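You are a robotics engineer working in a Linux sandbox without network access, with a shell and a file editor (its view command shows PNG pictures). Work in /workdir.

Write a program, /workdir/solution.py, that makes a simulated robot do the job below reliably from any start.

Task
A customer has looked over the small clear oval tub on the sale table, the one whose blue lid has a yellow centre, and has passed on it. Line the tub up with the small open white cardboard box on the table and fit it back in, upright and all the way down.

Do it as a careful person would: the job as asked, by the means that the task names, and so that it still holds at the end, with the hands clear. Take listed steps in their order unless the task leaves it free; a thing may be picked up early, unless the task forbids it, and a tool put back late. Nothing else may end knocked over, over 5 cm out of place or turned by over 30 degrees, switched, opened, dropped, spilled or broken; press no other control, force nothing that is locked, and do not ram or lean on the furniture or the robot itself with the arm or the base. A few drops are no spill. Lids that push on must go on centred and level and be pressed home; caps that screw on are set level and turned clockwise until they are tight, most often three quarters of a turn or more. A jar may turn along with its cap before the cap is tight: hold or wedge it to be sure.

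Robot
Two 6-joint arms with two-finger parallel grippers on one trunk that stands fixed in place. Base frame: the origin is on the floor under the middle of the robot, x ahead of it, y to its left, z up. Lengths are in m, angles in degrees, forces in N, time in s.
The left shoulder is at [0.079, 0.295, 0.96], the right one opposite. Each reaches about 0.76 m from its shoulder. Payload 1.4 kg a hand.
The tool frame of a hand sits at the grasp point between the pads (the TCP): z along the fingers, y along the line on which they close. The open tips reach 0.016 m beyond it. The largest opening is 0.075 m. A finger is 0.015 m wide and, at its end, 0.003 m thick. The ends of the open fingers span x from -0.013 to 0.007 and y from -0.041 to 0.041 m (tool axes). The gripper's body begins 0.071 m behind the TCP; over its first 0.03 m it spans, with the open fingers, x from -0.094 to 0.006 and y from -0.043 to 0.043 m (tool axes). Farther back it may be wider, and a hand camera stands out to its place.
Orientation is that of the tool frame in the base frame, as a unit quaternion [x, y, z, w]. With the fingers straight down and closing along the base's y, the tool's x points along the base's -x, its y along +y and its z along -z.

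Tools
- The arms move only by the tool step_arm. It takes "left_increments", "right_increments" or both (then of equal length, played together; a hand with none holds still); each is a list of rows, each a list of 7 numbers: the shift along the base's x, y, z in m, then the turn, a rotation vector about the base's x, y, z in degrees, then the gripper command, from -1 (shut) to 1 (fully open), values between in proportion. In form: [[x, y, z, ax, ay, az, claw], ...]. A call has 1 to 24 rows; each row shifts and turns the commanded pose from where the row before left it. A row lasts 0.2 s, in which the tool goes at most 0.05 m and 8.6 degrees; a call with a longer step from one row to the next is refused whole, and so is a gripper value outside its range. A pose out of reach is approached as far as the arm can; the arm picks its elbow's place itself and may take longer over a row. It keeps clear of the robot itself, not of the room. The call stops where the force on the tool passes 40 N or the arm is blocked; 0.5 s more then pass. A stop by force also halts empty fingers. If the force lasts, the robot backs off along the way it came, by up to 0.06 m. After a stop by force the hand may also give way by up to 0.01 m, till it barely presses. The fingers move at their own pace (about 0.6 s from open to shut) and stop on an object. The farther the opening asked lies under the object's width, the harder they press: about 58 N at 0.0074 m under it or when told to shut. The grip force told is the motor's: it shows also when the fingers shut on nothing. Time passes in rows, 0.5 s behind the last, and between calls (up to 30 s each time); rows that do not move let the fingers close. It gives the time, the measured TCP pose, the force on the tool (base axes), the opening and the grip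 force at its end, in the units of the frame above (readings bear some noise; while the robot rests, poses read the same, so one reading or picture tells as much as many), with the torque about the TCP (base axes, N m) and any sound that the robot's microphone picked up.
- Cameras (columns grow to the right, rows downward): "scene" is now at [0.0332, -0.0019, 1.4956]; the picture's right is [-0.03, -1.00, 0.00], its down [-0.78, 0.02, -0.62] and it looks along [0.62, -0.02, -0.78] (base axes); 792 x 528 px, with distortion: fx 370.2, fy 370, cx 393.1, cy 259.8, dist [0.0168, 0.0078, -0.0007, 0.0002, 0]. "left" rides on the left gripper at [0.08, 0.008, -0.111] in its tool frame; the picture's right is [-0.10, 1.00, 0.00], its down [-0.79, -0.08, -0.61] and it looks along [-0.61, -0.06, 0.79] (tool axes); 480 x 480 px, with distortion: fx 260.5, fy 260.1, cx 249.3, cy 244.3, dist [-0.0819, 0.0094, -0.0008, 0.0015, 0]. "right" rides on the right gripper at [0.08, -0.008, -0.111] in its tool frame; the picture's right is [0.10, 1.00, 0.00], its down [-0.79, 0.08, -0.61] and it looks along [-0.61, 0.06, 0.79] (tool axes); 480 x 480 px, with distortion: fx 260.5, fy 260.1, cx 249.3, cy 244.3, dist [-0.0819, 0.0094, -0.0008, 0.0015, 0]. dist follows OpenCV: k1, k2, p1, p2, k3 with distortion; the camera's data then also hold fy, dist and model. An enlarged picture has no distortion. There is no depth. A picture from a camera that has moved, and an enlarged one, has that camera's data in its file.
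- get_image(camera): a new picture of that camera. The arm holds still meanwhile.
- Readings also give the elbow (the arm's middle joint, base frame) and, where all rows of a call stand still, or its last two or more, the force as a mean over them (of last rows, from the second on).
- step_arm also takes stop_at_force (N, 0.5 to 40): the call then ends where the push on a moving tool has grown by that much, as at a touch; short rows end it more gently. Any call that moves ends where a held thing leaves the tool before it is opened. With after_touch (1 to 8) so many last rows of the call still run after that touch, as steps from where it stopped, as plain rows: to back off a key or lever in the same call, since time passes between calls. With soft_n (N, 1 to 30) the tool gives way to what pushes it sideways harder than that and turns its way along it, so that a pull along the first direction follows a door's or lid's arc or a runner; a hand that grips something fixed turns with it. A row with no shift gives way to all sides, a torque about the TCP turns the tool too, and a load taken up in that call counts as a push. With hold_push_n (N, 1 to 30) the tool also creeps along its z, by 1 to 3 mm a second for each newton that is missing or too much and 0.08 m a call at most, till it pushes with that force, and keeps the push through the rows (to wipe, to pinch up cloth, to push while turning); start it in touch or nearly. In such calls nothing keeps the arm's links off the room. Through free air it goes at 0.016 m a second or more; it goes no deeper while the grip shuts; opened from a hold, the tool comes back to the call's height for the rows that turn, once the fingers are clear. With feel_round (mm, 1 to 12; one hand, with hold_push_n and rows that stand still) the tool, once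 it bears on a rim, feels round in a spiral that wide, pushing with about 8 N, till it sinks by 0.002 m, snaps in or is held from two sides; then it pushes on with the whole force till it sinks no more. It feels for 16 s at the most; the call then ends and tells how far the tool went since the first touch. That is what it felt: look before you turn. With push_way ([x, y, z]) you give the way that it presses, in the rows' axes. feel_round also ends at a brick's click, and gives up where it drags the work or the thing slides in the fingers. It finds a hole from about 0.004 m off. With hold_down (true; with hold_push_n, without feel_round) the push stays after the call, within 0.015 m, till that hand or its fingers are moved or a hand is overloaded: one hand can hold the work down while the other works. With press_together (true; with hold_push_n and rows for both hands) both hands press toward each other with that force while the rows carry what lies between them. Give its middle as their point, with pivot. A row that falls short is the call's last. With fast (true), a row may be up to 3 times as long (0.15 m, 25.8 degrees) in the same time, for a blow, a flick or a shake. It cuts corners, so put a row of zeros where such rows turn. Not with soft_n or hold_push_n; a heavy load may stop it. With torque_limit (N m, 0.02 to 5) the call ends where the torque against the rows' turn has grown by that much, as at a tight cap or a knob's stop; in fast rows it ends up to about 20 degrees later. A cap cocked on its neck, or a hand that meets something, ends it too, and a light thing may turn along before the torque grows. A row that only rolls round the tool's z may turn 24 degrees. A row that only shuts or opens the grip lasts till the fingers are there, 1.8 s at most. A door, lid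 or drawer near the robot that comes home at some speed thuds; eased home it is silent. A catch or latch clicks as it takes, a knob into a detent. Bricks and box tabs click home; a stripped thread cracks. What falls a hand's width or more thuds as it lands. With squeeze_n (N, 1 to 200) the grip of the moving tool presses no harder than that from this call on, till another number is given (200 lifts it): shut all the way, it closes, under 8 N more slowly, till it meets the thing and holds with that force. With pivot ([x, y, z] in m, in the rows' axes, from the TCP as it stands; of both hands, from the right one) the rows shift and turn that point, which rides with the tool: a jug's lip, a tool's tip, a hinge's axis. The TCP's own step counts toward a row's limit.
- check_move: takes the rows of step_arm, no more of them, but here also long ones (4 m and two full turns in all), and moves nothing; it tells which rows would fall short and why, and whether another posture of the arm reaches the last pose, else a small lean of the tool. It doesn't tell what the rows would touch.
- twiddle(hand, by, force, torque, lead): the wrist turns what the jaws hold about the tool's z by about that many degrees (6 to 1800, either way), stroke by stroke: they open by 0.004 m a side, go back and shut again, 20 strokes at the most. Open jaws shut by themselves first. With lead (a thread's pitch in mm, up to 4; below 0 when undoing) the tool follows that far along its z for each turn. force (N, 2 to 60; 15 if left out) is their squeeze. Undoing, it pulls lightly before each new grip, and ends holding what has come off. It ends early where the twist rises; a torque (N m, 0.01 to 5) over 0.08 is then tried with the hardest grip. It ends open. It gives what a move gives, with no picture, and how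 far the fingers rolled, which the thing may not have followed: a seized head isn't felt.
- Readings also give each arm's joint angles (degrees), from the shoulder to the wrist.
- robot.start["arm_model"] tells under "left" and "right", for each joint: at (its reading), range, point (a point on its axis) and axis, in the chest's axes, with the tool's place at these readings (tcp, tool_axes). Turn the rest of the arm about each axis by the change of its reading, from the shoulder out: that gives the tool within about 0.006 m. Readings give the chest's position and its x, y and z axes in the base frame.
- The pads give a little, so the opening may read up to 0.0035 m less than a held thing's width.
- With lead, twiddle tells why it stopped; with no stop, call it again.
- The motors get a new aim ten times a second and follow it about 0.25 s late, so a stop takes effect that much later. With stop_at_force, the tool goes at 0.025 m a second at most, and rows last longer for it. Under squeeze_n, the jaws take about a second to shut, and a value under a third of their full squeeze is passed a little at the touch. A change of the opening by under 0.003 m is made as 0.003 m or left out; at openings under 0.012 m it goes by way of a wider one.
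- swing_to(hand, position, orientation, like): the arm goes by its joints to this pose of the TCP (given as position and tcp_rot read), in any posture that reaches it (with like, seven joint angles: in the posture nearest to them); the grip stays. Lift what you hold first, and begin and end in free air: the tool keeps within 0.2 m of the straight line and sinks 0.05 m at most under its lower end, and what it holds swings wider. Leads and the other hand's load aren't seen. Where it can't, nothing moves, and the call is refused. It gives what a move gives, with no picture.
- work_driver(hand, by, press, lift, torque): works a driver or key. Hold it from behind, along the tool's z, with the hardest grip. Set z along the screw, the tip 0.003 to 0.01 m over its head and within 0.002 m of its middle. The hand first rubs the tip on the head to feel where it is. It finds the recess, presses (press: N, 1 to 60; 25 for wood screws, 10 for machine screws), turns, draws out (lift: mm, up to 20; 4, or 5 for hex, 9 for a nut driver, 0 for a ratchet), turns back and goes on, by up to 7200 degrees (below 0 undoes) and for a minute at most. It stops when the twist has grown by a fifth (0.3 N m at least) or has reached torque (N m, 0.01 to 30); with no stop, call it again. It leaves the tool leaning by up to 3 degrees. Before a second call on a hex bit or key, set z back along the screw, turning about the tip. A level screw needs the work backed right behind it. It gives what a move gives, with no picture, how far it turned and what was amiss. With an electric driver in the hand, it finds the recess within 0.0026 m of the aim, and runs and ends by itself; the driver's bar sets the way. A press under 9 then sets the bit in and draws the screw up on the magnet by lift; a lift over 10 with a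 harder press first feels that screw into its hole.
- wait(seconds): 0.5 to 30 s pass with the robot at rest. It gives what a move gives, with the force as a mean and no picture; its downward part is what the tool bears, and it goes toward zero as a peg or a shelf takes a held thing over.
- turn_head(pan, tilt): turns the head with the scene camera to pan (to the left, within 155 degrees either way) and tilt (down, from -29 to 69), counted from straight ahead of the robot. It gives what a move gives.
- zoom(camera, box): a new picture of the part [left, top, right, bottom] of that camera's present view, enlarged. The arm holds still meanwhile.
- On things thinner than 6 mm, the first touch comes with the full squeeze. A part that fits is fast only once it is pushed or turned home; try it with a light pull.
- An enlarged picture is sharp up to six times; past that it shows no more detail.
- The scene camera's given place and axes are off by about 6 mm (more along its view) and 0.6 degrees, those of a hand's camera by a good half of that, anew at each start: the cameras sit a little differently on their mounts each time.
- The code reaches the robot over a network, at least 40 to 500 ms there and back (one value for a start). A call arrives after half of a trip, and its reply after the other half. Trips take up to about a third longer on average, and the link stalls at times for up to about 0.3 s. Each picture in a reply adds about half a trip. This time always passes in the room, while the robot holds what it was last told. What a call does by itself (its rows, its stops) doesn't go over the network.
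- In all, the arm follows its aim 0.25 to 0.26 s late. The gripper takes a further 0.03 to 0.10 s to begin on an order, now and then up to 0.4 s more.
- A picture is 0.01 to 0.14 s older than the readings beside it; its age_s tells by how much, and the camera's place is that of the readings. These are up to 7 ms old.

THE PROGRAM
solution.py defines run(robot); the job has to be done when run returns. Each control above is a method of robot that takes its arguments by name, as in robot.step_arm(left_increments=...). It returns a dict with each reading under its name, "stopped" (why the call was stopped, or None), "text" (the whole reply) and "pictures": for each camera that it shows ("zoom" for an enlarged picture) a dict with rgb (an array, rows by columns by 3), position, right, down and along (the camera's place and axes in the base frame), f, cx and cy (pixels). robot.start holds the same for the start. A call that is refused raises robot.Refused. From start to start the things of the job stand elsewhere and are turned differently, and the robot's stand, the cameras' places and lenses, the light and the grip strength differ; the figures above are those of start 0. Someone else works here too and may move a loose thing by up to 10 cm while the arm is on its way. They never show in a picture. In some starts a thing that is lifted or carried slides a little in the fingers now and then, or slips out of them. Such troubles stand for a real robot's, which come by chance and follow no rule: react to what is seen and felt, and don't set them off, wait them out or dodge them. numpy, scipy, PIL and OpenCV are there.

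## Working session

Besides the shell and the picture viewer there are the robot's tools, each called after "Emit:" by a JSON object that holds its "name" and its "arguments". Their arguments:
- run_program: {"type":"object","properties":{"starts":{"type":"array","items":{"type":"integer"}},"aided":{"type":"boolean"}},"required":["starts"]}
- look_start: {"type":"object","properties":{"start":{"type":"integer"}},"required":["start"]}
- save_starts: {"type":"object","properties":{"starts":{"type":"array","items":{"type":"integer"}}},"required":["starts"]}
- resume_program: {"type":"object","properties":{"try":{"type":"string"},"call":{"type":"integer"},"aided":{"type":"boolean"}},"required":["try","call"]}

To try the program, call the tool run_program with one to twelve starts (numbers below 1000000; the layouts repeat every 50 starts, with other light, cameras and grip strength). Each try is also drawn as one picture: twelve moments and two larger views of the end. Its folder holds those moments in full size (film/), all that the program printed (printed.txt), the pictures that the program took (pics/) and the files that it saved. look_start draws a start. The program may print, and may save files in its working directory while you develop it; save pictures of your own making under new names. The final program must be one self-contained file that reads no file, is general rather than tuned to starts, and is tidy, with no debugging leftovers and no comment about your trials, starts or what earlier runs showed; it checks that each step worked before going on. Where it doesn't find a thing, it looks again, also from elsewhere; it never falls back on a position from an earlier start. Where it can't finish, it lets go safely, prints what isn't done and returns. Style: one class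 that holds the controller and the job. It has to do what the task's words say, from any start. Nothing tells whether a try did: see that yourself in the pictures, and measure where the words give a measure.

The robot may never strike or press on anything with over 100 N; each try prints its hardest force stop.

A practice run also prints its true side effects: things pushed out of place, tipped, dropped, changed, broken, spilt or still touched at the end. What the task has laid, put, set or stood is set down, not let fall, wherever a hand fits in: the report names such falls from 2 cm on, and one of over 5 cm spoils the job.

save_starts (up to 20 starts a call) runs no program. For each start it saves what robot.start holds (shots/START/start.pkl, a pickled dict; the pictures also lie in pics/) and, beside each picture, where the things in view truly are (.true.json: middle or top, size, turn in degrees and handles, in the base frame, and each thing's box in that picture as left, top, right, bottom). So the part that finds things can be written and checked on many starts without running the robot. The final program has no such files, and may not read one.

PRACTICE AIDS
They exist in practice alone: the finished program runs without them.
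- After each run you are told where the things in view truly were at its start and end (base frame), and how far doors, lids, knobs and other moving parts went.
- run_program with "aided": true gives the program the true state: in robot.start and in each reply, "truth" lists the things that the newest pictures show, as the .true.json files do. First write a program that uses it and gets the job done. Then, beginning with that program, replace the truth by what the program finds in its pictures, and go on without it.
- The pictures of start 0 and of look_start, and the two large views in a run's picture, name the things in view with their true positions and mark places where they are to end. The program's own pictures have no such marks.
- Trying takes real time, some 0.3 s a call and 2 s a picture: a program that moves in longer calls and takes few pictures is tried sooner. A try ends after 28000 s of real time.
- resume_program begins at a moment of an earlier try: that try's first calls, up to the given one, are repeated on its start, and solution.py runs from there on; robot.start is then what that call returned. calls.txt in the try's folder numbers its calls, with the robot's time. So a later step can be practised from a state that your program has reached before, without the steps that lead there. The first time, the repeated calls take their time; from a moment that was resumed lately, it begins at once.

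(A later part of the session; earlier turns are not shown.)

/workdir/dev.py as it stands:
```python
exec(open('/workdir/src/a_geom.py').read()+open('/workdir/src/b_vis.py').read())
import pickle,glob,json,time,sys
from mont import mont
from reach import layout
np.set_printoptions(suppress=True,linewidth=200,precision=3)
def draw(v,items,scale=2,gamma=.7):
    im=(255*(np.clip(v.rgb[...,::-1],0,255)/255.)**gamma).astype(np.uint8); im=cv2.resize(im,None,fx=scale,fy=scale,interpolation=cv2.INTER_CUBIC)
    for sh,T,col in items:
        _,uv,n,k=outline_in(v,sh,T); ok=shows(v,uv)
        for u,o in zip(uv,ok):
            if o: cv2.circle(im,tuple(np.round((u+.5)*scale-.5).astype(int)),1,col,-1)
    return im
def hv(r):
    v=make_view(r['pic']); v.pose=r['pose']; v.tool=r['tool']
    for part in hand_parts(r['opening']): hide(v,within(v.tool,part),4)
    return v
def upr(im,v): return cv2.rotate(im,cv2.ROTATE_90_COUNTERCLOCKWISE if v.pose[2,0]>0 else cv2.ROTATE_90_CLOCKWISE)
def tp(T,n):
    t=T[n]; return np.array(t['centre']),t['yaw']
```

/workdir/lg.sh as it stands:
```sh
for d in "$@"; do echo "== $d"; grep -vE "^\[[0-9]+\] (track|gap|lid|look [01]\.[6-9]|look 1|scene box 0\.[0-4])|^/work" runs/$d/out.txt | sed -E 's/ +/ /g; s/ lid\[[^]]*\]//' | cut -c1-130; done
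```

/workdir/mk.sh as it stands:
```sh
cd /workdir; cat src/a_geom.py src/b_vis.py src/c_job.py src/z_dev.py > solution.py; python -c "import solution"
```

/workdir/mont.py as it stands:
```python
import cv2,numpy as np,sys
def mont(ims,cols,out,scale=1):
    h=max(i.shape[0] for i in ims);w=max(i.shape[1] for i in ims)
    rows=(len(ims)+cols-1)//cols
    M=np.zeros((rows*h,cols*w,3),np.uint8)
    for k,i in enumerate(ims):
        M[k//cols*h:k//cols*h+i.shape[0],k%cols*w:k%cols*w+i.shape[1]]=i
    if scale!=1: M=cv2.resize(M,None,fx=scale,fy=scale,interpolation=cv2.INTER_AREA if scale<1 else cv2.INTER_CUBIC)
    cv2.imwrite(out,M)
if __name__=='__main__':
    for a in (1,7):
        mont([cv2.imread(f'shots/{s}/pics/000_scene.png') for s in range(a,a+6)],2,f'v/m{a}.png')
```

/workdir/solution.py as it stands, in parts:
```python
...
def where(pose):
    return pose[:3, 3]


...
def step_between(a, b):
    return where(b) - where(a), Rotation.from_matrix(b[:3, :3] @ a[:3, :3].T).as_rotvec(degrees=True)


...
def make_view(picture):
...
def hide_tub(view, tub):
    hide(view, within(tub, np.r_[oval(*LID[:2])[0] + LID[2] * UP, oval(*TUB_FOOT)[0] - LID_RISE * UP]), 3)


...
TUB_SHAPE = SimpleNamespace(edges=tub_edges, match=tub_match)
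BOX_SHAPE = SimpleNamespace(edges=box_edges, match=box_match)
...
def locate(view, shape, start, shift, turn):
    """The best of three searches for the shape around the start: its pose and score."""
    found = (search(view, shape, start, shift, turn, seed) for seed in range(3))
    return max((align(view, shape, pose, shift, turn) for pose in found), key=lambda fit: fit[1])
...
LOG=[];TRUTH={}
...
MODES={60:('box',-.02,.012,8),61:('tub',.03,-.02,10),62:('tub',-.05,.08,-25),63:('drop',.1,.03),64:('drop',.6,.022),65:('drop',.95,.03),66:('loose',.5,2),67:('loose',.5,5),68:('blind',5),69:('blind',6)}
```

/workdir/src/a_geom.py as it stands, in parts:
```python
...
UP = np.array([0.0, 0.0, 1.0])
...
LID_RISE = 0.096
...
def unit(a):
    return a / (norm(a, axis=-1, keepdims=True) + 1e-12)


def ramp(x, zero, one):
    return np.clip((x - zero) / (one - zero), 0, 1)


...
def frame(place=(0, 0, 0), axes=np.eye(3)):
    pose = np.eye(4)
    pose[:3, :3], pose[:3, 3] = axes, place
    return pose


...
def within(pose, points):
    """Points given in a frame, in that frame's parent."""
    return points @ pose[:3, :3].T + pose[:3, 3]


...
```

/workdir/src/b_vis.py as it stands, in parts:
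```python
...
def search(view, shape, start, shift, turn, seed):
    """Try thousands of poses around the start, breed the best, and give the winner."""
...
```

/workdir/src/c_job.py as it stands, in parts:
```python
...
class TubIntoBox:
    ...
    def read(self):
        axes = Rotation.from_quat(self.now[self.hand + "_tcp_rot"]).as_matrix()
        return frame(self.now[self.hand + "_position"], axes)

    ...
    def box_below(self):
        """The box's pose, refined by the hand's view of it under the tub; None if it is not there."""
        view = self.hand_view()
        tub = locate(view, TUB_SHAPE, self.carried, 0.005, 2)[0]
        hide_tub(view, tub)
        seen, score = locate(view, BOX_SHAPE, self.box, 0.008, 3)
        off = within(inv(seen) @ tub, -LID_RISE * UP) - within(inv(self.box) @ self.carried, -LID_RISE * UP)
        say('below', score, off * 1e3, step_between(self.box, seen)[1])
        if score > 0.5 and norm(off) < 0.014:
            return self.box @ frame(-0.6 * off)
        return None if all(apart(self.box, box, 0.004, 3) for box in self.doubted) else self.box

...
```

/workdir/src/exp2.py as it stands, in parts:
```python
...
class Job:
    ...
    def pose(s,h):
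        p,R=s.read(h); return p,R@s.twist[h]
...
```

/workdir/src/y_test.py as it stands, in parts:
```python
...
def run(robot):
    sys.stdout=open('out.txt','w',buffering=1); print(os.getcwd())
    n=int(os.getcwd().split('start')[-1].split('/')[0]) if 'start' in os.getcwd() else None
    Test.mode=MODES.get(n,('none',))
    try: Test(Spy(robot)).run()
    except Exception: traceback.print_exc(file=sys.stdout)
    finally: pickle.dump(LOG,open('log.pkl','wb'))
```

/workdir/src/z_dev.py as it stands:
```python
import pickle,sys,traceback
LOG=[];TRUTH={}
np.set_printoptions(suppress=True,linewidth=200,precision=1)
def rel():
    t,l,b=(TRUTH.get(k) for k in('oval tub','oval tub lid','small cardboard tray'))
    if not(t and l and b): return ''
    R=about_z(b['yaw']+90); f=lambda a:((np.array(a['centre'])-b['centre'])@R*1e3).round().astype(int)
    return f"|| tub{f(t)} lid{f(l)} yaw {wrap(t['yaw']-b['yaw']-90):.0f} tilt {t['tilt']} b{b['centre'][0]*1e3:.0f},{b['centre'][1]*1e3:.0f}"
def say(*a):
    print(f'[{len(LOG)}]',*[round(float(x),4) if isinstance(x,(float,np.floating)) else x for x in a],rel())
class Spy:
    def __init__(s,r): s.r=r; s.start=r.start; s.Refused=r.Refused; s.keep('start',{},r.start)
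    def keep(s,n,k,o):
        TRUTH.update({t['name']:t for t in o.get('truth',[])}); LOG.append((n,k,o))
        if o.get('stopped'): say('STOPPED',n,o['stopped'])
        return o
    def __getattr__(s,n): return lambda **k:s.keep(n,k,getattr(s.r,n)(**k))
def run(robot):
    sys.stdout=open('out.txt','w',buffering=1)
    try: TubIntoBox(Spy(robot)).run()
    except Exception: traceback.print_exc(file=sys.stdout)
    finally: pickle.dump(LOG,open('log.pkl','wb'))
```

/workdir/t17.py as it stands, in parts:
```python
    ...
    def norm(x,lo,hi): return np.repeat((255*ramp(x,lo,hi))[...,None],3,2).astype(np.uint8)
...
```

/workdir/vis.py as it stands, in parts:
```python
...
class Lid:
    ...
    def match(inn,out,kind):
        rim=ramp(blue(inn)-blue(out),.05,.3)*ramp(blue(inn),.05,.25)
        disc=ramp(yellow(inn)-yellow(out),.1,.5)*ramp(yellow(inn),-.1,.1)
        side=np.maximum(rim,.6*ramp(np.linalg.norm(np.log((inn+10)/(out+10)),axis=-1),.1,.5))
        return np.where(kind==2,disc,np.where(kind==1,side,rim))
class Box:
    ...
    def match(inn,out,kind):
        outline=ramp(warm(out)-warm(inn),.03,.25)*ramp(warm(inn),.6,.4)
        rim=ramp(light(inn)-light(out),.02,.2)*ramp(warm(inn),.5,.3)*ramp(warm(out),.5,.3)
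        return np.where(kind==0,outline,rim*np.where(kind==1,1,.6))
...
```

Emit:
{"name": "run_program", "arguments": {"starts": [60,61,62,63,64,65,66,67,68,69], "aided": true}}

```text
start 60: the program ran to its end; ended at 125 s after 131 calls; force stops 0; side effects: none; picture: runs/017_start60/film.png
truly, at the start (base frame, m): oval tub middle [0.527, 0.172, 0.85], turned 50.0 degrees; white box top [0.565, -0.101, 0.804], turned -103.0 degrees; small cardboard tray middle [0.565, -0.101, 0.827], turned -103.0 degrees; oval tub lid middle [0.527, 0.172, 0.896], turned 50.0 degrees
truly, at the end (base frame, m): oval tub middle [0.567, -0.099, 0.854], turned -9.0 degrees; white box top [0.565, -0.101, 0.804], turned -103.0 degrees; oval tub lid middle [0.567, -0.099, 0.9], turned -9.0 degrees
truly, parts that move: kitchen scale tare button slides from 0 (shut) to 2 (open) mm: -0 at the start, -0 to -0 on the way, -0 at the end; pepper-labeled shaker flap turns from 0 (shut) to 120 (open) degrees: -0 at the start, -0 to -0 on the way, -0 at the end; salt-labeled shaker flap turns from 0 (shut) to 120 (open) degrees: -0 at the start, -0 to -0 on the way, -0 at the end; scale power switch slides from 0 (shut) to 8 (open) mm: 0 at the start, 0 to 0 on the way, 0 at the end; dial turns from 0 (shut) to 355 (open) degrees: 0 at the start, 0 to 0 on the way, 0 at the end

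start 61: the program ran to its end; ended at 119 s after 124 calls; force stops 0; side effects: none; picture: runs/017_start61/film.png
truly, at the start (base frame, m): oval tub middle [0.614, 0.106, 0.85], turned -120.0 degrees; white box top [0.584, -0.148, 0.804], turned 60.0 degrees; oval tub lid middle [0.614, 0.106, 0.896], turned -120.0 degrees; small cardboard tray middle [0.584, -0.148, 0.827], turned 60.0 degrees
truly, at the end (base frame, m): oval tub middle [0.583, -0.149, 0.854], turned 151.0 degrees; white box top [0.584, -0.148, 0.804], turned 60.0 degrees; oval tub lid middle [0.583, -0.149, 0.9], turned 151.0 degrees; small cardboard tray middle [0.584, -0.148, 0.827], turned 60.0 degrees
truly, parts that move: pepper-labeled shaker flap turns from 0 (shut) to 120 (open) degrees: -0 at the start, -0 to -0 on the way, -0 at the end; kitchen scale tare button slides from 0 (shut) to 2 (open) mm: -0 at the start, -0 to -0 on the way, -0 at the end; salt-labeled shaker flap turns from 0 (shut) to 120 (open) degrees: -0 at the start, -0 to -0 on the way, -0 at the end; scale power switch slides from 0 (shut) to 8 (open) mm: 0 at the start, 0 to 0 on the way, 0 at the end; dial turns from 0 (shut) to 355 (open) degrees: 0 at the start, 0 to 0 on the way, 0 at the end

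start 62: the program ran to its end; ended at 96 s after 108 calls; force stops 0; side effects: none; picture: runs/017_start62/film.png
truly, at the start (base frame, m): oval tub middle [0.644, 0.056, 0.85], turned -11.0 degrees; small cardboard tray middle [0.643, -0.207, 0.827], turned 46.0 degrees; oval tub lid middle [0.644, 0.056, 0.896], turned -11.0 degrees
truly, at the end (base frame, m): oval tub middle [0.64, -0.203, 0.854], turned -43.0 degrees; white box top [0.643, -0.207, 0.804], turned 46.0 degrees; oval tub lid middle [0.64, -0.203, 0.9], turned -43.0 degrees
truly, parts that move: pepper-labeled shaker flap turns from 0 (shut) to 120 (open) degrees: -0 at the start, -0 to -0 on the way, -0 at the end; salt-labeled shaker flap turns from 0 (shut) to 120 (open) degrees: -0 at the start, -0 to -0 on the way, -0 at the end; scale power switch slides from 0 (shut) to 8 (open) mm: 0 at the start, 0 to 0 on the way, 0 at the end; kitchen scale tare button slides from 0 (shut) to 2 (open) mm: -0 at the start, -0 to -0 on the way, -0 at the end; dial turns from 0 (shut) to 355 (open) degrees: 0 at the start, 0 to 0 on the way, 0 at the end

start 63: the program ran to its end; ended at 77 s after 80 calls; force stops 0; side effects: none; picture: runs/017_start63/film.png
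truly, at the start (base frame, m): oval tub middle [0.553, 0.162, 0.85], turned -13.0 degrees; white box top [0.561, -0.078, 0.804], turned -66.0 degrees; oval tub lid middle [0.553, 0.162, 0.896], turned -13.0 degrees; small cardboard tray middle [0.561, -0.078, 0.827], turned -66.0 degrees
truly, at the end (base frame, m): white box top [0.561, -0.078, 0.804], turned -66.0 degrees
truly, parts that move: pepper-labeled shaker flap turns from 0 (shut) to 120 (open) degrees: -0 at the start, -0 to -0 on the way, -0 at the end; kitchen scale tare button slides from 0 (shut) to 2 (open) mm: -0 at the start, -0 to -0 on the way, -0 at the end; salt-labeled shaker flap turns from 0 (shut) to 120 (open) degrees: -0 at the start, -0 to -0 on the way, -0 at the end; scale power switch slides from 0 (shut) to 8 (open) mm: 0 at the start, 0 to 0 on the way, 0 at the end

start 64: the program ran to its end; ended at 100 s after 115 calls; force stops 0; side effects: none; picture: runs/017_start64/film.png
truly, at the start (base frame, m): oval tub middle [0.723, 0.11, 0.85], turned -126.0 degrees; white box top [0.556, -0.104, 0.804], turned 179.0 degrees; small cardboard tray middle [0.556, -0.104, 0.827], turned 179.0 degrees; oval tub lid middle [0.723, 0.11, 0.896], turned -126.0 degrees
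truly, at the end (base frame, m): oval tub middle [0.739, 0.025, 0.835], turned -48.0 degrees; white box top [0.555, -0.104, 0.804], turned 179.0 degrees; small cardboard tray middle [0.555, -0.104, 0.827], turned 179.0 degrees
truly, parts that move: pepper-labeled shaker flap turns from 0 (shut) to 120 (open) degrees: -0 at the start, -0 to -0 on the way, -0 at the end; salt-labeled shaker flap turns from 0 (shut) to 120 (open) degrees: -0 at the start, -0 to -0 on the way, -0 at the end; scale power switch slides from 0 (shut) to 8 (open) mm: 0 at the start, 0 to 0 on the way, 0 at the end; kitchen scale tare button slides from 0 (shut) to 2 (open) mm: -0 at the start, -0 to -0 on the way, -0 at the end; dial turns from 0 (shut) to 355 (open) degrees: 0 at the start, 0 to 0 on the way, 0 at the end

start 65: the program ran to its end; ended at 108 s after 103 calls; force stops 0; side effects: none; picture: runs/017_start65/film.png
truly, at the start (base frame, m): oval tub middle [0.527, 0.069, 0.85], turned 54.0 degrees; white box top [0.621, -0.214, 0.804], turned -15.0 degrees; oval tub lid middle [0.527, 0.069, 0.896], turned 54.0 degrees; small cardboard tray middle [0.621, -0.214, 0.827], turned -15.0 degrees
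truly, at the end (base frame, m): oval tub middle [0.623, -0.203, 0.849], turned 118.0 degrees; white box top [0.624, -0.203, 0.804], turned -17.0 degrees; oval tub lid middle [0.611, -0.247, 0.854], turned 118.0 degrees; small cardboard tray middle [0.624, -0.203, 0.827], turned -17.0 degrees
truly, parts that move: kitchen scale tare button slides from 0 (shut) to 2 (open) mm: -0 at the start, -0 to -0 on the way, -0 at the end; pepper-labeled shaker flap turns from 0 (shut) to 120 (open) degrees: -0 at the start, -0 to -0 on the way, -0 at the end; salt-labeled shaker flap turns from 0 (shut) to 120 (open) degrees: -0 at the start, -0 to -0 on the way, -0 at the end; scale power switch slides from 0 (shut) to 8 (open) mm: 0 at the start, 0 to 0 on the way, 0 at the end; dial turns from 0 (shut) to 355 (open) degrees: 0 at the start, 0 to 0 on the way, 0 at the end

start 66: the program ran to its end; ended at 136 s after 110 calls; force stops 0; side effects: none; picture: runs/017_start66/film.png
truly, at the start (base frame, m): oval tub middle [0.618, 0.199, 0.85], turned -114.0 degrees; small cardboard tray middle [0.525, -0.208, 0.827], turned 126.0 degrees; oval tub lid middle [0.618, 0.199, 0.896], turned -114.0 degrees
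truly, at the end (base frame, m): oval tub middle [0.528, -0.207, 0.854], turned -143.0 degrees; white box top [0.525, -0.208, 0.804], turned 126.0 degrees; oval tub lid middle [0.528, -0.207, 0.9], turned -143.0 degrees; small cardboard tray middle [0.525, -0.208, 0.827], turned 126.0 degrees
truly, parts that move: kitchen scale tare button slides from 0 (shut) to 2 (open) mm: -0 at the start, -0 to -0 on the way, -0 at the end; pepper-labeled shaker flap turns from 0 (shut) to 120 (open) degrees: -0 at the start, -0 to -0 on the way, -0 at the end; scale power switch slides from 0 (shut) to 8 (open) mm: 0 at the start, 0 to 0 on the way, 0 at the end; salt-labeled shaker flap turns from 0 (shut) to 120 (open) degrees: -0 at the start, -0 to -0 on the way, -0 at the end; dial turns from 0 (shut) to 355 (open) degrees: 0 at the start, 0 to 0 on the way, 0 at the end

start 67: the program ran to its end; ended at 100 s after 95 calls; force stops 0; side effects: none; picture: runs/017_start67/film.png
truly, at the start (base frame, m): oval tub middle [0.493, 0.139, 0.85], turned -70.0 degrees; white box top [0.593, -0.019, 0.804], turned -123.0 degrees; oval tub lid middle [0.493, 0.139, 0.896], turned -70.0 degrees; small cardboard tray middle [0.593, -0.019, 0.827], turned -123.0 degrees
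truly, at the end (base frame, m): oval tub middle [0.596, -0.013, 0.854], turned -33.0 degrees; white box top [0.593, -0.019, 0.804], turned -123.0 degrees
truly, parts that move: pepper-labeled shaker flap turns from 0 (shut) to 120 (open) degrees: -0 at the start, -0 to -0 on the way, -0 at the end; salt-labeled shaker flap turns from 0 (shut) to 120 (open) degrees: -0 at the start, -0 to -0 on the way, -0 at the end; kitchen scale tare button slides from 0 (shut) to 2 (open) mm: -0 at the start, -0 to -0 on the way, -0 at the end; scale power switch slides from 0 (shut) to 8 (open) mm: 0 at the start, 0 to 0 on the way, 0 at the end; dial turns from 0 (shut) to 355 (open) degrees: 0 at the start, 0 to 0 on the way, 0 at the end

start 68: the program ran to its end; ended at 82 s after 91 calls; force stops 0; side effects: none; picture: runs/017_start68/film.png
truly, at the start (base frame, m): oval tub middle [0.551, 0.137, 0.85], turned 42.0 degrees; oval tub lid middle [0.551, 0.137, 0.896], turned 42.0 degrees
truly, at the end (base frame, m): oval tub middle [0.687, -0.079, 0.854], turned 100.0 degrees
truly, parts that move: pepper-labeled shaker flap turns from 0 (shut) to 120 (open) degrees: -0 at the start, -0 to -0 on the way, -0 at the end; kitchen scale tare button slides from 0 (shut) to 2 (open) mm: -0 at the start, -0 to -0 on the way, -0 at the end; salt-labeled shaker flap turns from 0 (shut) to 120 (open) degrees: -0 at the start, -0 to -0 on the way, -0 at the end; scale power switch slides from 0 (shut) to 8 (open) mm: 0 at the start, 0 to 0 on the way, 0 at the end; dial turns from 0 (shut) to 355 (open) degrees: 0 at the start, 0 to 0 on the way, 0 at the end

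start 69: the program ran to its end; ended at 166 s after 121 calls; force stops 0; side effects: none; picture: runs/017_start69/film.png
truly, at the start (base frame, m): oval tub middle [0.61, 0.145, 0.85], turned 180.0 degrees; small cardboard tray middle [0.56, -0.238, 0.827], turned -102.0 degrees
truly, at the end (base frame, m): oval tub middle [0.562, -0.237, 0.854], turned 168.0 degrees; white box top [0.56, -0.238, 0.804], turned -102.0 degrees; oval tub lid middle [0.562, -0.237, 0.9], turned 168.0 degrees; small cardboard tray middle [0.56, -0.238, 0.827], turned -102.0 degrees
truly, parts that move: kitchen scale tare button slides from 0 (shut) to 2 (open) mm: -0 at the start, -0 to -0 on the way, -0 at the end; pepper-labeled shaker flap turns from 0 (shut) to 120 (open) degrees: -0 at the start, -0 to -0 on the way, -0 at the end; spray bottle trigger turns from 0 (shut) to 20 (open) degrees: -0 at the start, -0 to -0 on the way, -0 at the end; scale power switch slides from 0 (shut) to 8 (open) mm: 0 at the start, 0 to 0 on the way, 0 at the end; salt-labeled shaker flap turns from 0 (shut) to 120 (open) degrees: -0 at the start, -0 to -0 on the way, -0 at the end; dial turns from 0 (shut) to 355 (open) degrees: 0 at the start, 0 to 0 on the way, 0 at the end
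```

```bash
cd /workdir && sh lg.sh 017_start60 017_start61 017_start62 017_start63 017_start64 017_start65 017_start66 017_start67 017_start68 017_start69 | grep -vE "scene (tub|box) [01]\.[7-9]|scene tub 1" | cut -c1-120; python - <<'EOF'
import cv2,numpy as np,glob
ims=[]
for s in (63,64,65):
    f=sorted(glob.glob(f'/workdir/runs/017_start{s}/film/*')); 
    if s==63: print(f)
    im=cv2.imread(f'/workdir/runs/017_start{s}/film.png'); ims.append(im[600:,:640])
cv2.imwrite('/workdir/v/a.png',np.hstack(ims))
EOF
```

```text
== 017_start60
[7] FAKE ('box', -0.02, 0.012, 8) || tub[-98 257 23] yaw 63 tilt 0 b565,-101
[7] plan right True [ 1. 300. 23. 76. 75. -58.] || tub[-98 257 23] yaw 63 tilt 0 b565,-101
[60] shut 0.0154 || tub[-91 257 23] yaw 64 tilt 0 b565,-101
[80] below 0.8095 [-19.1 5.3 -0.1] [-2.2 -0.3 -6.1] || tub[-20 5 93] yaw 8 tilt 0 b565,-101
[98] below 0.7814 [ 2.5 -1.9 -0.2] [-2.3 0.1 1.7] || tub[ 3 0 90] yaw 0 tilt 1 b565,-101
[132] end || tub[ 1 2 27] yaw 4 tilt 0 b565,-101
Done: the tub stands lined up in the box.
== 017_start61
[7] FAKE ('tub', 0.03, -0.02, 10) || tub[ 101 -235 23] yaw -90 tilt 0 b584,-148
[7] plan left True [ 1. 270. 50. 49. 44. 11.] || tub[ 101 -235 23] yaw -90 tilt 0 b584,-148
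Starting over: the tub has been moved.
[31] plan left True [ -1. 350. 29. 71. 27. 33.] || tub[ 101 -235 23] yaw -90 tilt 0 b584,-148
[81] shut 0.0154 || tub[ 102 -238 23] yaw -89 tilt 0 b584,-148
[94] below 0.9532 [ 3.1 -0.9 0.7] [-0.4 -1.3 1.8] || tub[-1 0 91] yaw 0 tilt 1 b584,-148
[125] end || tub[ 0 1 27] yaw 1 tilt 0 b584,-148
Done: the tub stands lined up in the box.
== 017_start62
[7] FAKE ('tub', -0.05, 0.08, -25) || tub[ 182 -190 23] yaw 33 tilt 0 b643,-207
[7] plan right True [ 1. 60. 38. 110. 66. -1.] || tub[ 182 -190 23] yaw 33 tilt 0 b643,-207
[11] look 0.1557 [ 28.8 -41.6 -9. ] [0.6 4.8 3. ] || tub[ 182 -190 23] yaw 33 tilt 0 b643,-207
Starting over: the tub is not where it was.
[16] plan right True [ 1. 340. 33. 102. 150. -74.] || tub[ 182 -190 23] yaw 33 tilt 0 b643,-207
[66] shut 0.0151 || tub[ 175 -191 23] yaw 34 tilt 1 b643,-207
[80] below 0.8945 [ 4.5 -1.9 -0.5] [-1.5 -0.3 1. ] || tub[ 1 1 95] yaw 1 tilt 1 b643,-207
[109] scene box 0.6559 [ 633.8 -206.3 843.6] -44.3504 || tub[ 5 -1 27] yaw 1 tilt 0 b643,-207
[109] end || tub[ 5 -1 27] yaw 1 tilt 0 b643,-207
Done: the tub stands lined up in the box.
== 017_start63
[7] plan right True [ 1. 10. 25. 90. 74. 24.] || tub[ 90 223 23] yaw -37 tilt 0 b561,-78
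[8] refused it found no way there; nothing moved || tub[ 90 223 23] yaw -37 tilt 0 b561,-78
[43] shut 0.0154 || tub[ 93 219 23] yaw -37 tilt 0 b561,-78
[47] FAKE ('drop', 0.1, 0.03) || tub[ 93 217 99] yaw -37 tilt 1 b561,-78
Starting over: the tub slipped out of the fingers.
Not done: the tub and the box are not both to be seen.
== 017_start64
[7] plan left True [ -1. 290. 43. 156. 140. -10.] || tub[-217 163 23] yaw -35 tilt 0 b556,-104
[75] shut 0.0154 || tub[-216 166 23] yaw -35 tilt 0 b556,-104
[79] FAKE ('drop', 0.6, 0.022) || tub[-216 166 103] yaw -35 tilt 0 b556,-104
Starting over: the tub slipped out of the fingers.
[90] refused it found no way there; nothing moved || tub[-132 182 8] yaw 43 tilt 85 b555,-104
Not done: the tub and the box are not both to be seen.
== 017_start65
[7] plan left True [ 1. 190. 22. 210. 270. 6.] || tub[249 164 23] yaw -21 tilt 0 b621,-214
[64] shut 0.0154 || tub[245 166 23] yaw -20 tilt 0 b621,-214
[68] FAKE ('drop', 0.95, 0.03) || tub[245 166 102] yaw -20 tilt 1 b621,-214
Starting over: the tub slipped out of the fingers.
Not done: the tub and the box are not both to be seen.
== 017_start66
[7] plan left True [ 1. 200. 31. 302. 353. 23.] || tub[-314 -275 23] yaw 30 tilt 0 b525,-208
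[54] shut 0.0153 || tub[-310 -270 23] yaw 29 tilt 1 b525,-208
[58] FAKE ('loose', 0.5, 2) || tub[-309 -270 99] yaw 29 tilt 0 b525,-208
[73] below 0.7027 [-2.9 -6.2 -3.5] [-0.3 0.6 -1.9] || tub[ 0 3 91] yaw 0 tilt 1 b525,-208
[111] end || tub[-3 1 27] yaw 1 tilt 0 b525,-208
Done: the tub stands lined up in the box.
== 017_start67
[7] plan right True [ -1. 300. 27. 102. 69. -27.] || tub[-170 78 23] yaw -37 tilt 0 b593,-19
[51] shut 0.0154 || tub[-170 79 23] yaw -37 tilt 0 b593,-19
[55] FAKE ('loose', 0.5, 5) || tub[-170 80 102] yaw -37 tilt 0 b593,-19
[67] below 0.9453 [-4.1 5.9 4.2] [0.5 0.5 0.1] || tub[ 1 0 90] yaw 0 tilt 0 b593,-19
[96] end || tub[-1 7 27] yaw 0 tilt 0 b593,-19
Done: the tub stands lined up in the box.
== 017_start68
[19] plan right True [ -1. 0. 56. 132. 189. -20.] 
[52] shut 0.0154 || tub[-236 -93 23] yaw -56 tilt 0 b687,-77
[66] below 0.9446 [ 4.1 -1. 0.4] [-0.3 -0.6 2.7] || tub[ 1 1 93] yaw -1 tilt 1 b687,-77
[92] end || tub[ 2 0 27] yaw 0 tilt 0 b687,-77
Done: the tub stands lined up in the box.
== 017_start69
[21] plan left True [ 1. 260. 39. 345. 403. 11.] || tub[-31 385 23] yaw 12 tilt 0 b560,-238
[71] shut 0.0154 || tub[-31 384 24] yaw 10 tilt 3 b560,-238
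[88] below 0.8134 [-3.1 -0.2 4.4] [ 1.6 -0.6 0.6] || tub[-2 1 95] yaw 1 tilt 1 b560,-238
[122] end || tub[ 2 1 27] yaw 0 tilt 0 b560,-238
Done: the tub stands lined up in the box.
['/workdir/runs/017_start63/film/00_0s.png', '/workdir/runs/017_start63/film/01_7s.png', '/workdir/runs/017_start63/film/02_13s.png', '/workdir/runs/017_start63/film/03_24s.png', '/workdir/runs/017_start63/film/04_36s.png', '/workdir/runs/017_start63/film/05_41s.png', '/workdir/runs/017_start63/film/06_52s.png', '/workdir/runs/017_start63/film/07_58s.png', '/workdir/runs/017_start63/film/08_61s.png', '/workdir/runs/017_start63/film/09_66s.png', '/workdir/runs/017_start63/film/10_69s.png', '/workdir/runs/017_start63/film/11_77s.png']
```

View /workdir/v/a.png

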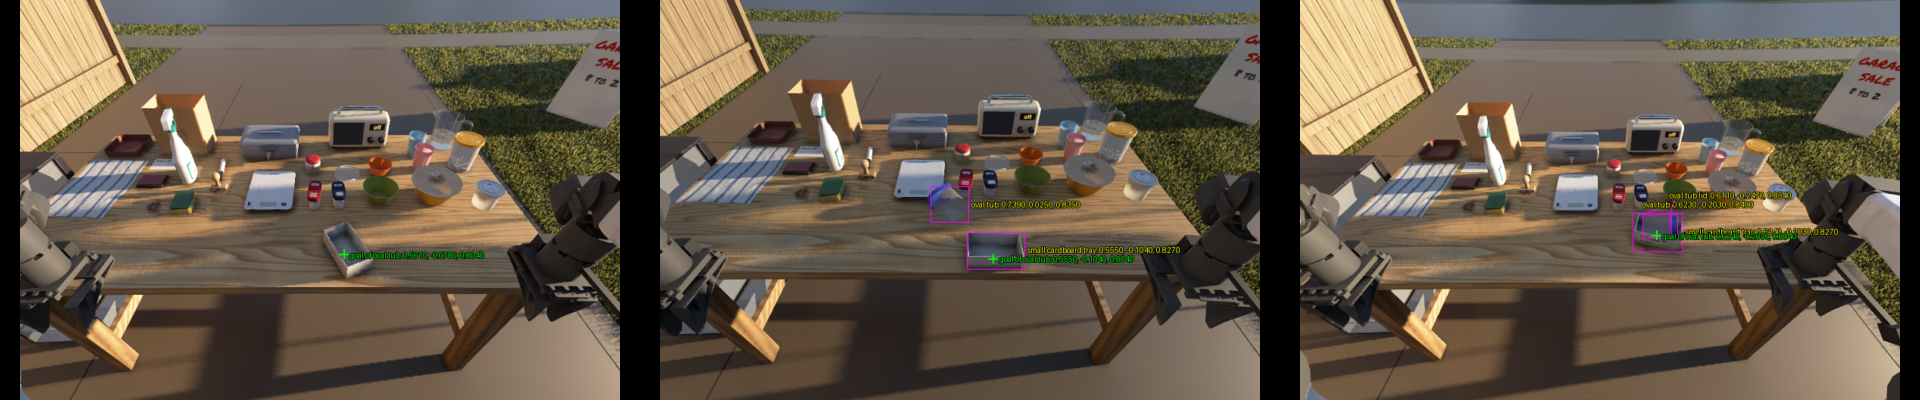

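```bash
cd /workdir && sed -n '/FAKE/,$p' runs/017_start66/out.txt | sed -E 's/ +/ /g' | cut -c1-130 | head -12;  sed -n '/FAKE/,$p' runs/017_start67/out.txt | sed -E 's/ +/ /g'| cut -c1-130 | head -12; sed -n '/below/,$p' runs/017_start60/out.txt | sed -E 's/ +/ /g'| cut -c1-130 | tail -11
cat >> src/y_test.py <<'EOF'
class Test(Test):
    def hand_view(s):
        v=super().hand_view(); fr=sys._getframe(1)
        LOG[-1][2]['rec']=dict(kind=fr.f_code.co_name,pose=v.pose,tool=s.tool,opening=s.opening,grip=s.grip,carried=None if s.grip is None else s.carried,thing=fr.f_locals.get('tub',s.box),T=dict(TRUTH),hand=s.hand); return v
EOF
cat > t35.py <<'EOF'
import sys,pickle,io,contextlib,importlib.util,numpy as np
from multiprocessing import Pool
def one(d):
    spec=importlib.util.spec_from_file_location('S','solution.py'); S=importlib.util.module_from_spec(spec); spec.loader.exec_module(S)
    L=pickle.load(open(d+'/log.pkl','rb')); rec=[]
    class End(Exception): pass
    class R:
        Refused=type('Refused',(Exception,),{}); start=L[0][2]; i=1; T={}
        def __getattr__(s,n):
            def f(**k):
                if s.i>=len(L) or L[s.i][0]!=n: raise End
                o=L[s.i][2]; s.i+=1; s.T={**s.T,**{t['name']:t for t in o.get('truth',[])}}; return o
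            return f
    r=R()
    class J(S.Test):
        mode=S.MODES[int(d.split('start')[1])]
        def picture(s,c):
            o=s.robot.get_image(camera=c)['pictures'][c]; s.pic=o; return S.make_view(o)
        def hand_view(s):
            v=super().hand_view(); fr=sys._getframe(1)
            if fr.f_code.co_name=='box_below': rec.append(dict(run=d,i=r.i-1,kind='box_is_below',pic=s.pic,pose=v.pose,tool=s.tool,opening=s.opening,grip=s.grip,carried=s.carried,thing=s.box,T=r.T,hand=s.hand))
            return v
    with contextlib.redirect_stdout(io.StringIO()):
        try: J(r).run()
        except End: pass
    return rec
if __name__=='__main__':
    with Pool(2) as p: out=sum(p.map(one,[f'runs/017_start{s}' for s in (60,61,62,66,67,68,69)]),[])
    pickle.dump(out,open('v/rec3.pkl','wb')); print(len(out))
EOF
OMP_NUM_THREADS=1 python t35.py; cat > t36.py <<'EOF'
from dev import *
B=pickle.load(open('v/rec3.pkl','rb')); ims=[]
for r in B:
    v=hv(r); tub,s1=locate(v,TUB_SHAPE,r['carried'],.005,2)
    hide_tub(v,tub); seen,sc=locate(v,BOX_SHAPE,r['thing'],.008,3)
    print(r['run'],round(s1,2),(where(tub)-where(r['carried']))@v.pose[:3,:3]*1e3,step_between(r['carried'],tub)[1])
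    if r['run'][-2:] in('66','67'):
        im=upr(draw(hv(r),[(TUB_SHAPE,tub,(0,0,255)),(BOX_SHAPE,seen,(0,255,0))],scale=2),v); ims.append(im[300:])
cv2.imwrite('v/a.png',np.hstack(ims))
EOF
python t36.py
```

```text
[58] FAKE ('loose', 0.5, 2) || tub[-309 -270 99] lid[-309 -270 145] yaw 29 tilt 0 b525,-208
[68] lid 1.0 [ 2. 3.4 -5.6] [ 1. -0.5 -0.1] 0.0153 || tub[ -5 1 101] lid[ -4 2 147] yaw 1 tilt 2 b525,-208
[72] lid 1.0 [-0.3 0.7 1.6] [0.1 0. 0.1] 0.0153 || tub[ 0 3 91] lid[ 0 3 137] yaw 0 tilt 1 b525,-208
[73] below 0.7027 [-2.9 -6.2 -3.5] [-0.3 0.6 -1.9] || tub[ 0 3 91] lid[ 0 3 137] yaw 0 tilt 1 b525,-208
[79] lid 1.0 [-2.4 -2.5 -0.9] [ 0. 0.1 -0.2] 0.0153 || tub[ 2 -1 89] lid[ 2 -1 135] yaw 0 tilt 0 b525,-208
[86] lid 0.9984 [ 1.9 1. -0.2] [ 0. -0.3 0. ] 0.0153 || tub[-4 -1 93] lid[ -3 -1 139] yaw 1 tilt 1 b525,-208
[90] lid 1.0 [-0.1 1.6 0.6] [ 0.1 0.2 -0.1] 0.0153 || tub[-4 -2 71] lid[ -3 -3 117] yaw 1 tilt 0 b525,-208
[94] lid 1.0 [-0. 1.2 1.6] [0. 0.1 0. ] 0.0153 || tub[-5 0 51] lid[-4 -1 97] yaw 1 tilt 0 b525,-208
[97] lid 0.9994 [0.3 0.5 0.7] [-0. 0.1 0. ] 0.0153 || tub[-4 0 35] lid[-4 0 81] yaw 1 tilt 1 b525,-208
[100] lid 0.9997 [0.7 0.3 0.2] [-0.1 0. 0.1] 0.0153 || tub[-3 0 27] lid[-3 0 73] yaw 1 tilt 1 b525,-208
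[110] scene tub 0.9931 [ 525.4 -212. 904.4] -143.4918 0.7784 || tub[-3 1 27] lid[-3 1 73] yaw 1 tilt 0 b525,-208
[111] scene box 0.7112 [ 524.6 -214.8 830.1] 36.5647 || tub[-3 1 27] lid[-3 1 73] yaw 1 tilt 0 b525,-208
[55] FAKE ('loose', 0.5, 5) || tub[-170 80 102] lid[-170 79 148] yaw -37 tilt 0 b593,-19
[62] lid 0.9663 [5.2 5.7 4.3] [0.3 1.1 0.3] 0.0153 || tub[ 2 8 127] lid[ 2 7 173] yaw 0 tilt 2 b593,-19
[66] lid 0.9909 [-0.4 -0. 0.2] [-0.2 -0.1 -0. ] 0.0153 || tub[ 1 0 90] lid[ 1 0 136] yaw 0 tilt 0 b593,-19
[67] below 0.9453 [-4.1 5.9 4.2] [0.5 0.5 0.1] || tub[ 1 0 90] lid[ 1 0 136] yaw 0 tilt 0 b593,-19
[71] lid 0.9878 [ 1.1 -2.8 0.1] [ 0. -0. -0.2] 0.0153 || tub[ 2 2 88] lid[ 2 2 134] yaw 0 tilt 0 b593,-19
[75] lid 1.0 [ 0.9 -0.1 -1.1] [-0. -0.1 0.3] 0.0153 || tub[-1 5 66] lid[ -1 4 112] yaw 0 tilt 0 b593,-19
[79] lid 1.0 [-0.3 0.2 0.2] [0. 0.1 0.2] 0.0153 || tub[-1 4 47] lid[-1 4 93] yaw -1 tilt 0 b593,-19
[82] lid 1.0 [ 0.7 -0.1 -0. ] [ 0.1 -0.2 -0.2] 0.0153 || tub[-1 5 33] lid[-1 4 79] yaw -1 tilt 1 b593,-19
[85] lid 0.9945 [-1.4 0.9 1.1] [-0. 0.1 0.2] 0.0153 || tub[-2 6 28] lid[-2 5 74] yaw -1 tilt 1 b593,-19
[95] scene tub 1.0 [600.8 -8.1 894.1] -32.994 0.2078 || tub[-1 7 27] lid[-1 7 73] yaw 0 tilt 0 b593,-19
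[96] scene box 0.828 [600. -14.2 820.4] 146.9167 || tub[-1 7 27] lid[-1 7 73] yaw 0 tilt 0 b593,-19
[96] end || tub[-1 7 27] lid[-1 7 73] yaw 0 tilt 0 b593,-19
[98] below 0.7814 [ 2.5 -1.9 -0.2] [-2.3 0.1 1.7] || tub[ 3 0 90] lid[ 3 -1 136] yaw 0 tilt 1 b565,-101
[104] lid 1.0 [-0.4 -2. 1.6] [ 0.1 -0.1 -0.2] 0.0154 || tub[ 0 -2 92] lid[ 0 -2 138] yaw 0 tilt 0 b565,-101
[106] lid 1.0 [-0.1 -0.4 -1.1] [-0.1 0.4 -0.1] 0.0154 || tub[ 1 -1 89] lid[ 1 -1 135] yaw 0 tilt 1 b565,-101
[110] lid 1.0 [-0.7 -0.5 1.4] [ 0.1 -0.1 -0.2] 0.0154 || tub[ 1 0 73] lid[ 1 0 119] yaw 0 tilt 1 b565,-101
[115] lid 1.0 [-0.8 0.6 1.2] [0.2 0. 0.1] 0.0154 || tub[ 1 2 47] lid[ 2 1 93] yaw 0 tilt 1 b565,-101
[118] lid 1.0 [0. 0.3 0.2] [-0. -0. 0.] 0.0154 || tub[ 1 2 34] lid[ 2 1 80] yaw 0 tilt 1 b565,-101
[121] lid 1.0 [0.1 0.7 0.5] [-0.1 -0. 0.1] 0.0154 || tub[ 1 2 28] lid[ 1 2 74] yaw 0 tilt 1 b565,-101
[131] scene tub 1.0 [560.1 -99.4 913.5] -9.415 0.48 || tub[ 1 2 27] lid[ 1 2 73] yaw 4 tilt 0 b565,-101
[132] scene box 0.7379 [ 557.2 -102. 845. ] -12.6809 || tub[ 1 2 27] lid[ 1 2 73] yaw 4 tilt 0 b565,-101
[132] end || tub[ 1 2 27] lid[ 1 2 73] yaw 4 tilt 0 b565,-101
Done: the tub stands lined up in the box.
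8
runs/017_start60 0.8 [-0.398 -2.65  -2.631] [-0.806  0.148  0.422]
runs/017_start60 0.82 [ 0.476 -2.408 -4.995] [-1.767 -0.317  1.061]
runs/017_start61 0.79 [-0.054  2.264 -8.924] [-1.116 -0.183  1.708]
runs/017_start62 0.77 [-0.639  0.37  -4.566] [-2.181 -0.319  2.268]
runs/017_start66 0.73 [-0.378  1.15   2.134] [-2.069  0.143  0.637]
runs/017_start67 0.43 [-4.787 -0.153 -4.406] [-3.787  1.201 -1.66 ]
runs/017_start68 0.85 [0.222 0.811 3.954] [0.785 0.288 2.893]
runs/017_start69 0.6 [-0.525  1.11  -6.901] [ 1.869 -1.505 -0.474]
```

View /workdir/v/a.png

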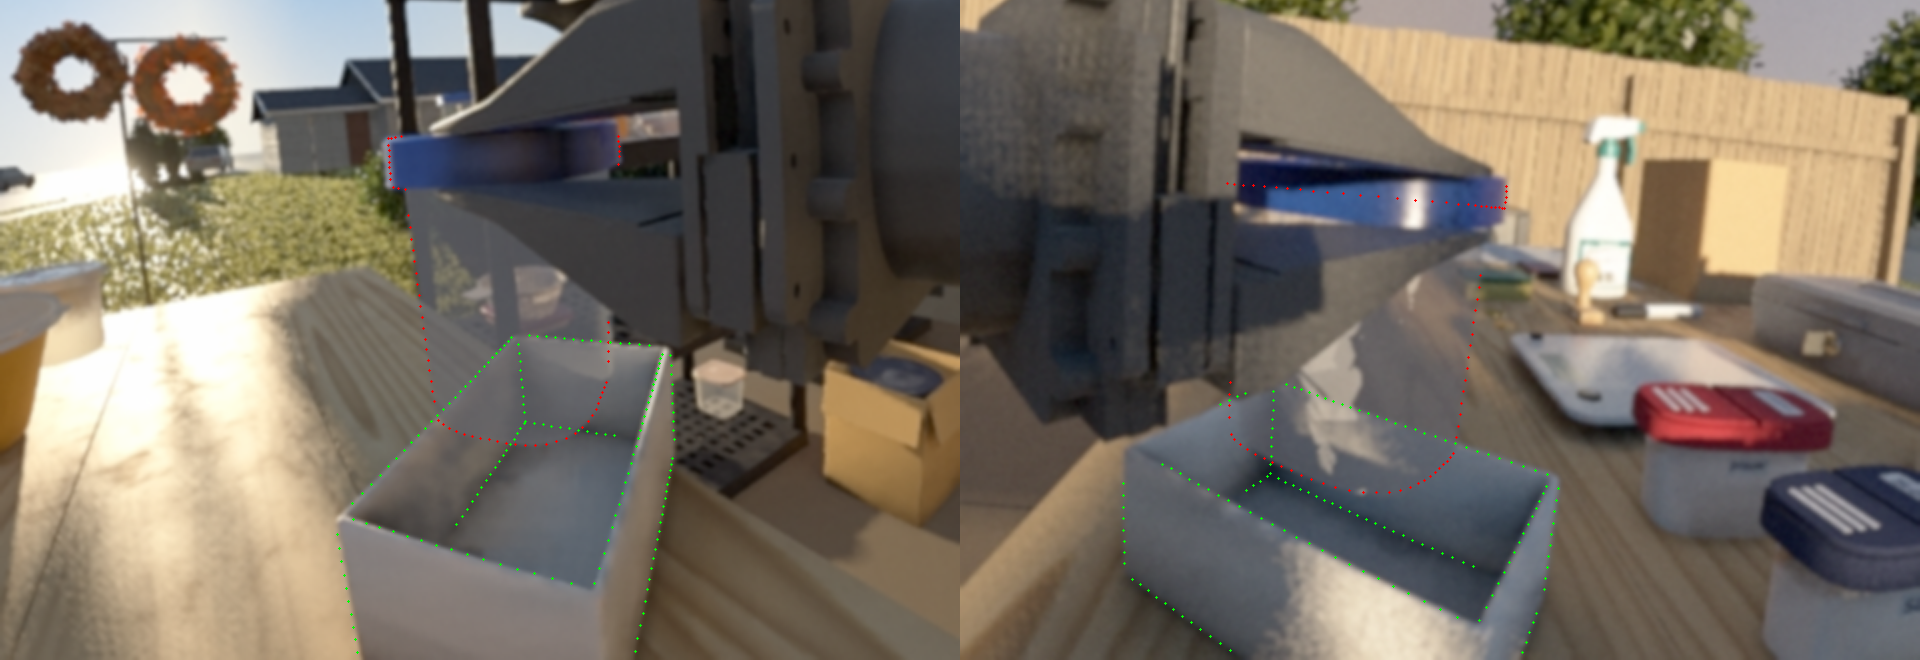

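```bash
cd /workdir && cat > t37.py <<'EOF'
from dev import *
B=[r for f in(2,3) for r in pickle.load(open(f'v/rec{f}.pkl','rb')) if r['kind']=='box_is_below']
def true_rel(T):
    b,t,l=T['small cardboard tray'],T['oval tub'],T['oval tub lid']
    c=np.array(t['centre']); d=np.array(l['centre'])-c; return c-d*(0.05/0.046)-b['centre']
def go(sh,tu,show=False):
    E=[]
    for r in B:
        v=hv(r); tub,s1=locate(v,TUB_SHAPE,r['carried'],sh,tu); hide_tub(v,tub)
        seen,sc=locate(v,BOX_SHAPE,r['thing'],.008,3); box=r['thing']
        rel=box[:3,:3]@within(inv(seen)@tub,-LID_RISE*UP); tf=true_rel(r['T'])
        a=unit((where(tub)-where(v.pose))*[1,1,0]); M=np.array([a,np.cross(UP,a),UP]); sr=within(r['carried'],-LID_RISE*UP)-where(box)
        if norm(sr-tf)>.015: continue
        w=.6*ramp(min(s1,sc),.45,.65)
        E.append(np.r_[M@(rel-tf),M@(sr-tf),M@(w*rel+(1-w)*sr-tf)]*1e3)
        if show: print(r['run'][5:],round(s1,2),round(sc,2),E[-1].round(1))
    E=np.array(E); print(sh,tu,'mean',E.mean(0).round(1),'sd',E.std(0).round(1),'max',abs(E).max(0).round(1))
go(.005,2); go([.005,.005,.002],2,True); go([.005,.005,.0015],1.5)
EOF
python t37.py
```

```text
0.005 2 mean [ 2.4  0.2 -1.4 -1.7  0.1 -0.4  0.8  0.1 -1.1] sd [2.5 1.1 1.8 2.3 1.6 2.  1.1 0.9 1. ] max [7.3 2.4 4.8 6.9 3.7 4.7 3.7 2.  2.7]
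014_start15 0.51 0.6 [ 3.1 -0.5 -4.6 -1.8 -1.3 -1.3 -0.9 -1.1 -1.8]
014_start16 0.65 0.72 [ 7.7  1.  -0.8 -1.   0.5  0.4  4.2  0.8 -0.3]
014_start17 0.68 0.76 [ 2.2  0.1 -0.2 -1.7 -0.  -0.7  0.6  0.1 -0.4]
014_start20 0.68 0.9 [ 1.2  1.4 -1.1  1.   0.4 -2.8  1.1  1.  -1.8]
014_start22 0.87 0.64 [ 2.4 -0.6 -2.  -3.9 -3.7  1.6 -0.3 -1.9 -0.5]
014_start23 0.86 0.79 [ 1.9  1.  -0.8 -2.2  0.8 -2.5  0.3  0.9 -1.5]
014_start24 0.69 0.76 [ 1.7  1.9 -0.7 -1.8  0.3 -1.   0.3  1.2 -0.8]
014_start25 0.72 0.9 [ 1.4  0.  -1.1  0.4 -0.9 -3.1  1.  -0.3 -1.9]
014_start26 0.7 0.87 [ 3.3  1.  -2.9 -1.3 -0.2  0.   1.5  0.5 -1.7]
014_start26 0.71 0.86 [ 2.7 -0.2 -3.2 -2.3 -1.2  0.2  0.7 -0.6 -1.8]
014_start28 0.82 0.95 [ 1.8 -0.9 -0.5 -0.1  0.4 -1.3  1.1 -0.4 -0.8]
014_start29 0.86 0.86 [ 4.8 -0.1 -2.1 -4.1  2.2  2.1  1.3  0.8 -0.4]
014_start29 0.8 0.86 [ 4.  -0.5 -3.2 -6.1  2.4  2.3 -0.1  0.7 -1. ]
014_start29 0.82 0.86 [ 3.  -1.1 -3.  -6.5  1.6  1.9 -0.8 -0.  -1.1]
014_start29 0.79 0.84 [ 3.4 -0.9 -1.7 -6.9  1.8  3.2 -0.7  0.2  0.2]
014_start29 0.71 0.73 [ 1.1  1.   1.  -1.7 -2.   1.6 -0.  -0.2  1.2]
017_start60 0.84 0.78 [ 2.6  0.6 -0.5 -0.4 -0.4 -0.4  1.4  0.2 -0.4]
017_start61 0.79 0.95 [ 3.  -1.  -1.9 -0.4 -0.8 -2.6  1.6 -0.9 -2.2]
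017_start62 0.76 0.89 [ 5.5 -1.  -2.9  0.7 -0.8 -2.4  3.6 -0.9 -2.7]
017_start66 0.74 0.7 [ 3.9  2.  -2.6 -0.8 -2.3  1.2  2.   0.3 -1.1]
017_start67 0.44 0.95 [-6.2  1.4  3.2 -0.2  1.8  0.  -0.2  1.8  0. ]
017_start68 0.83 0.94 [ 5.2 -1.3 -1.4  0.3  0.2 -1.5  3.3 -0.7 -1.5]
017_start69 0.64 0.81 [ 1.4 -0.  -0.2  0.5  3.  -4.7  1.   1.2 -2.1]
[0.005, 0.005, 0.002] 2 mean [ 2.7  0.1 -1.4 -1.7  0.1 -0.4  1.   0.1 -1.1] sd [2.5 1.  1.6 2.3 1.6 2.  1.3 0.9 0.9] max [7.7 2.  4.6 6.9 3.7 4.7 4.2 1.9 2.7]
[0.005, 0.005, 0.0015] 1.5 mean [ 2.9  0.1 -1.8 -1.7  0.1 -0.4  0.9  0.1 -1.2] sd [1.2 1.  1.1 2.3 1.6 2.  1.1 0.9 0.9] max [5.2 2.1 4.5 6.9 3.7 4.7 3.4 1.9 3.3]
```

```bash
cd /workdir && python - <<'EOF'
s=open('src/c_job.py').read()
def rep(a,b):
    global s
    assert s.count(a)==1,(s.count(a),a); s=s.replace(a,b)
rep("tub = locate(view, TUB_SHAPE, self.carried, 0.005, 2)[0]","tub, tub_score = locate(view, TUB_SHAPE, self.carried, [0.005, 0.005, 0.0015], 1.5)")
rep("say('below', score, off","say('below', score, tub_score, off")
rep("return self.box @ frame(-0.6 * off)","return self.box @ frame(-0.55 * ramp(min(score, tub_score), 0.45, 0.65) * off)")
open('src/c_job.py','w').write(s)
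EOF
sh mk.sh; cat > sm.py <<'EOF'
import sys,glob,re
for d in sorted(glob.glob(f'runs/{sys.argv[1]}_start*')):
    L=open(d+'/out.txt').read().splitlines()
    sc=lambda k:[float(l.split()[len(k.split())+1]) for l in L if re.match(r'\[\d+\] '+k+' ',l)]
    gaps=[l.split()[2] for l in L if ' gap ' in l]; be=[' '.join(l.split()[2:7])[:40] for l in L if ' below ' in l]
    print(d[5:],'look %.2f track %.2f lid %.2f box %.2f'%tuple(min(x or [9]) for x in(sc('look'),sc('track'),sc('lid'),[b for b in sc('scene box') if b>.5])),'gap',gaps[-1:],'shut',sc('shut'),be,
      [l[:70] for l in L if re.search('Starting|Not done|refused|While|STOP|Trace|lag',l)], 'OK' if L[-1].startswith('Done') else '??')
EOF
```

```text
(no output)
```

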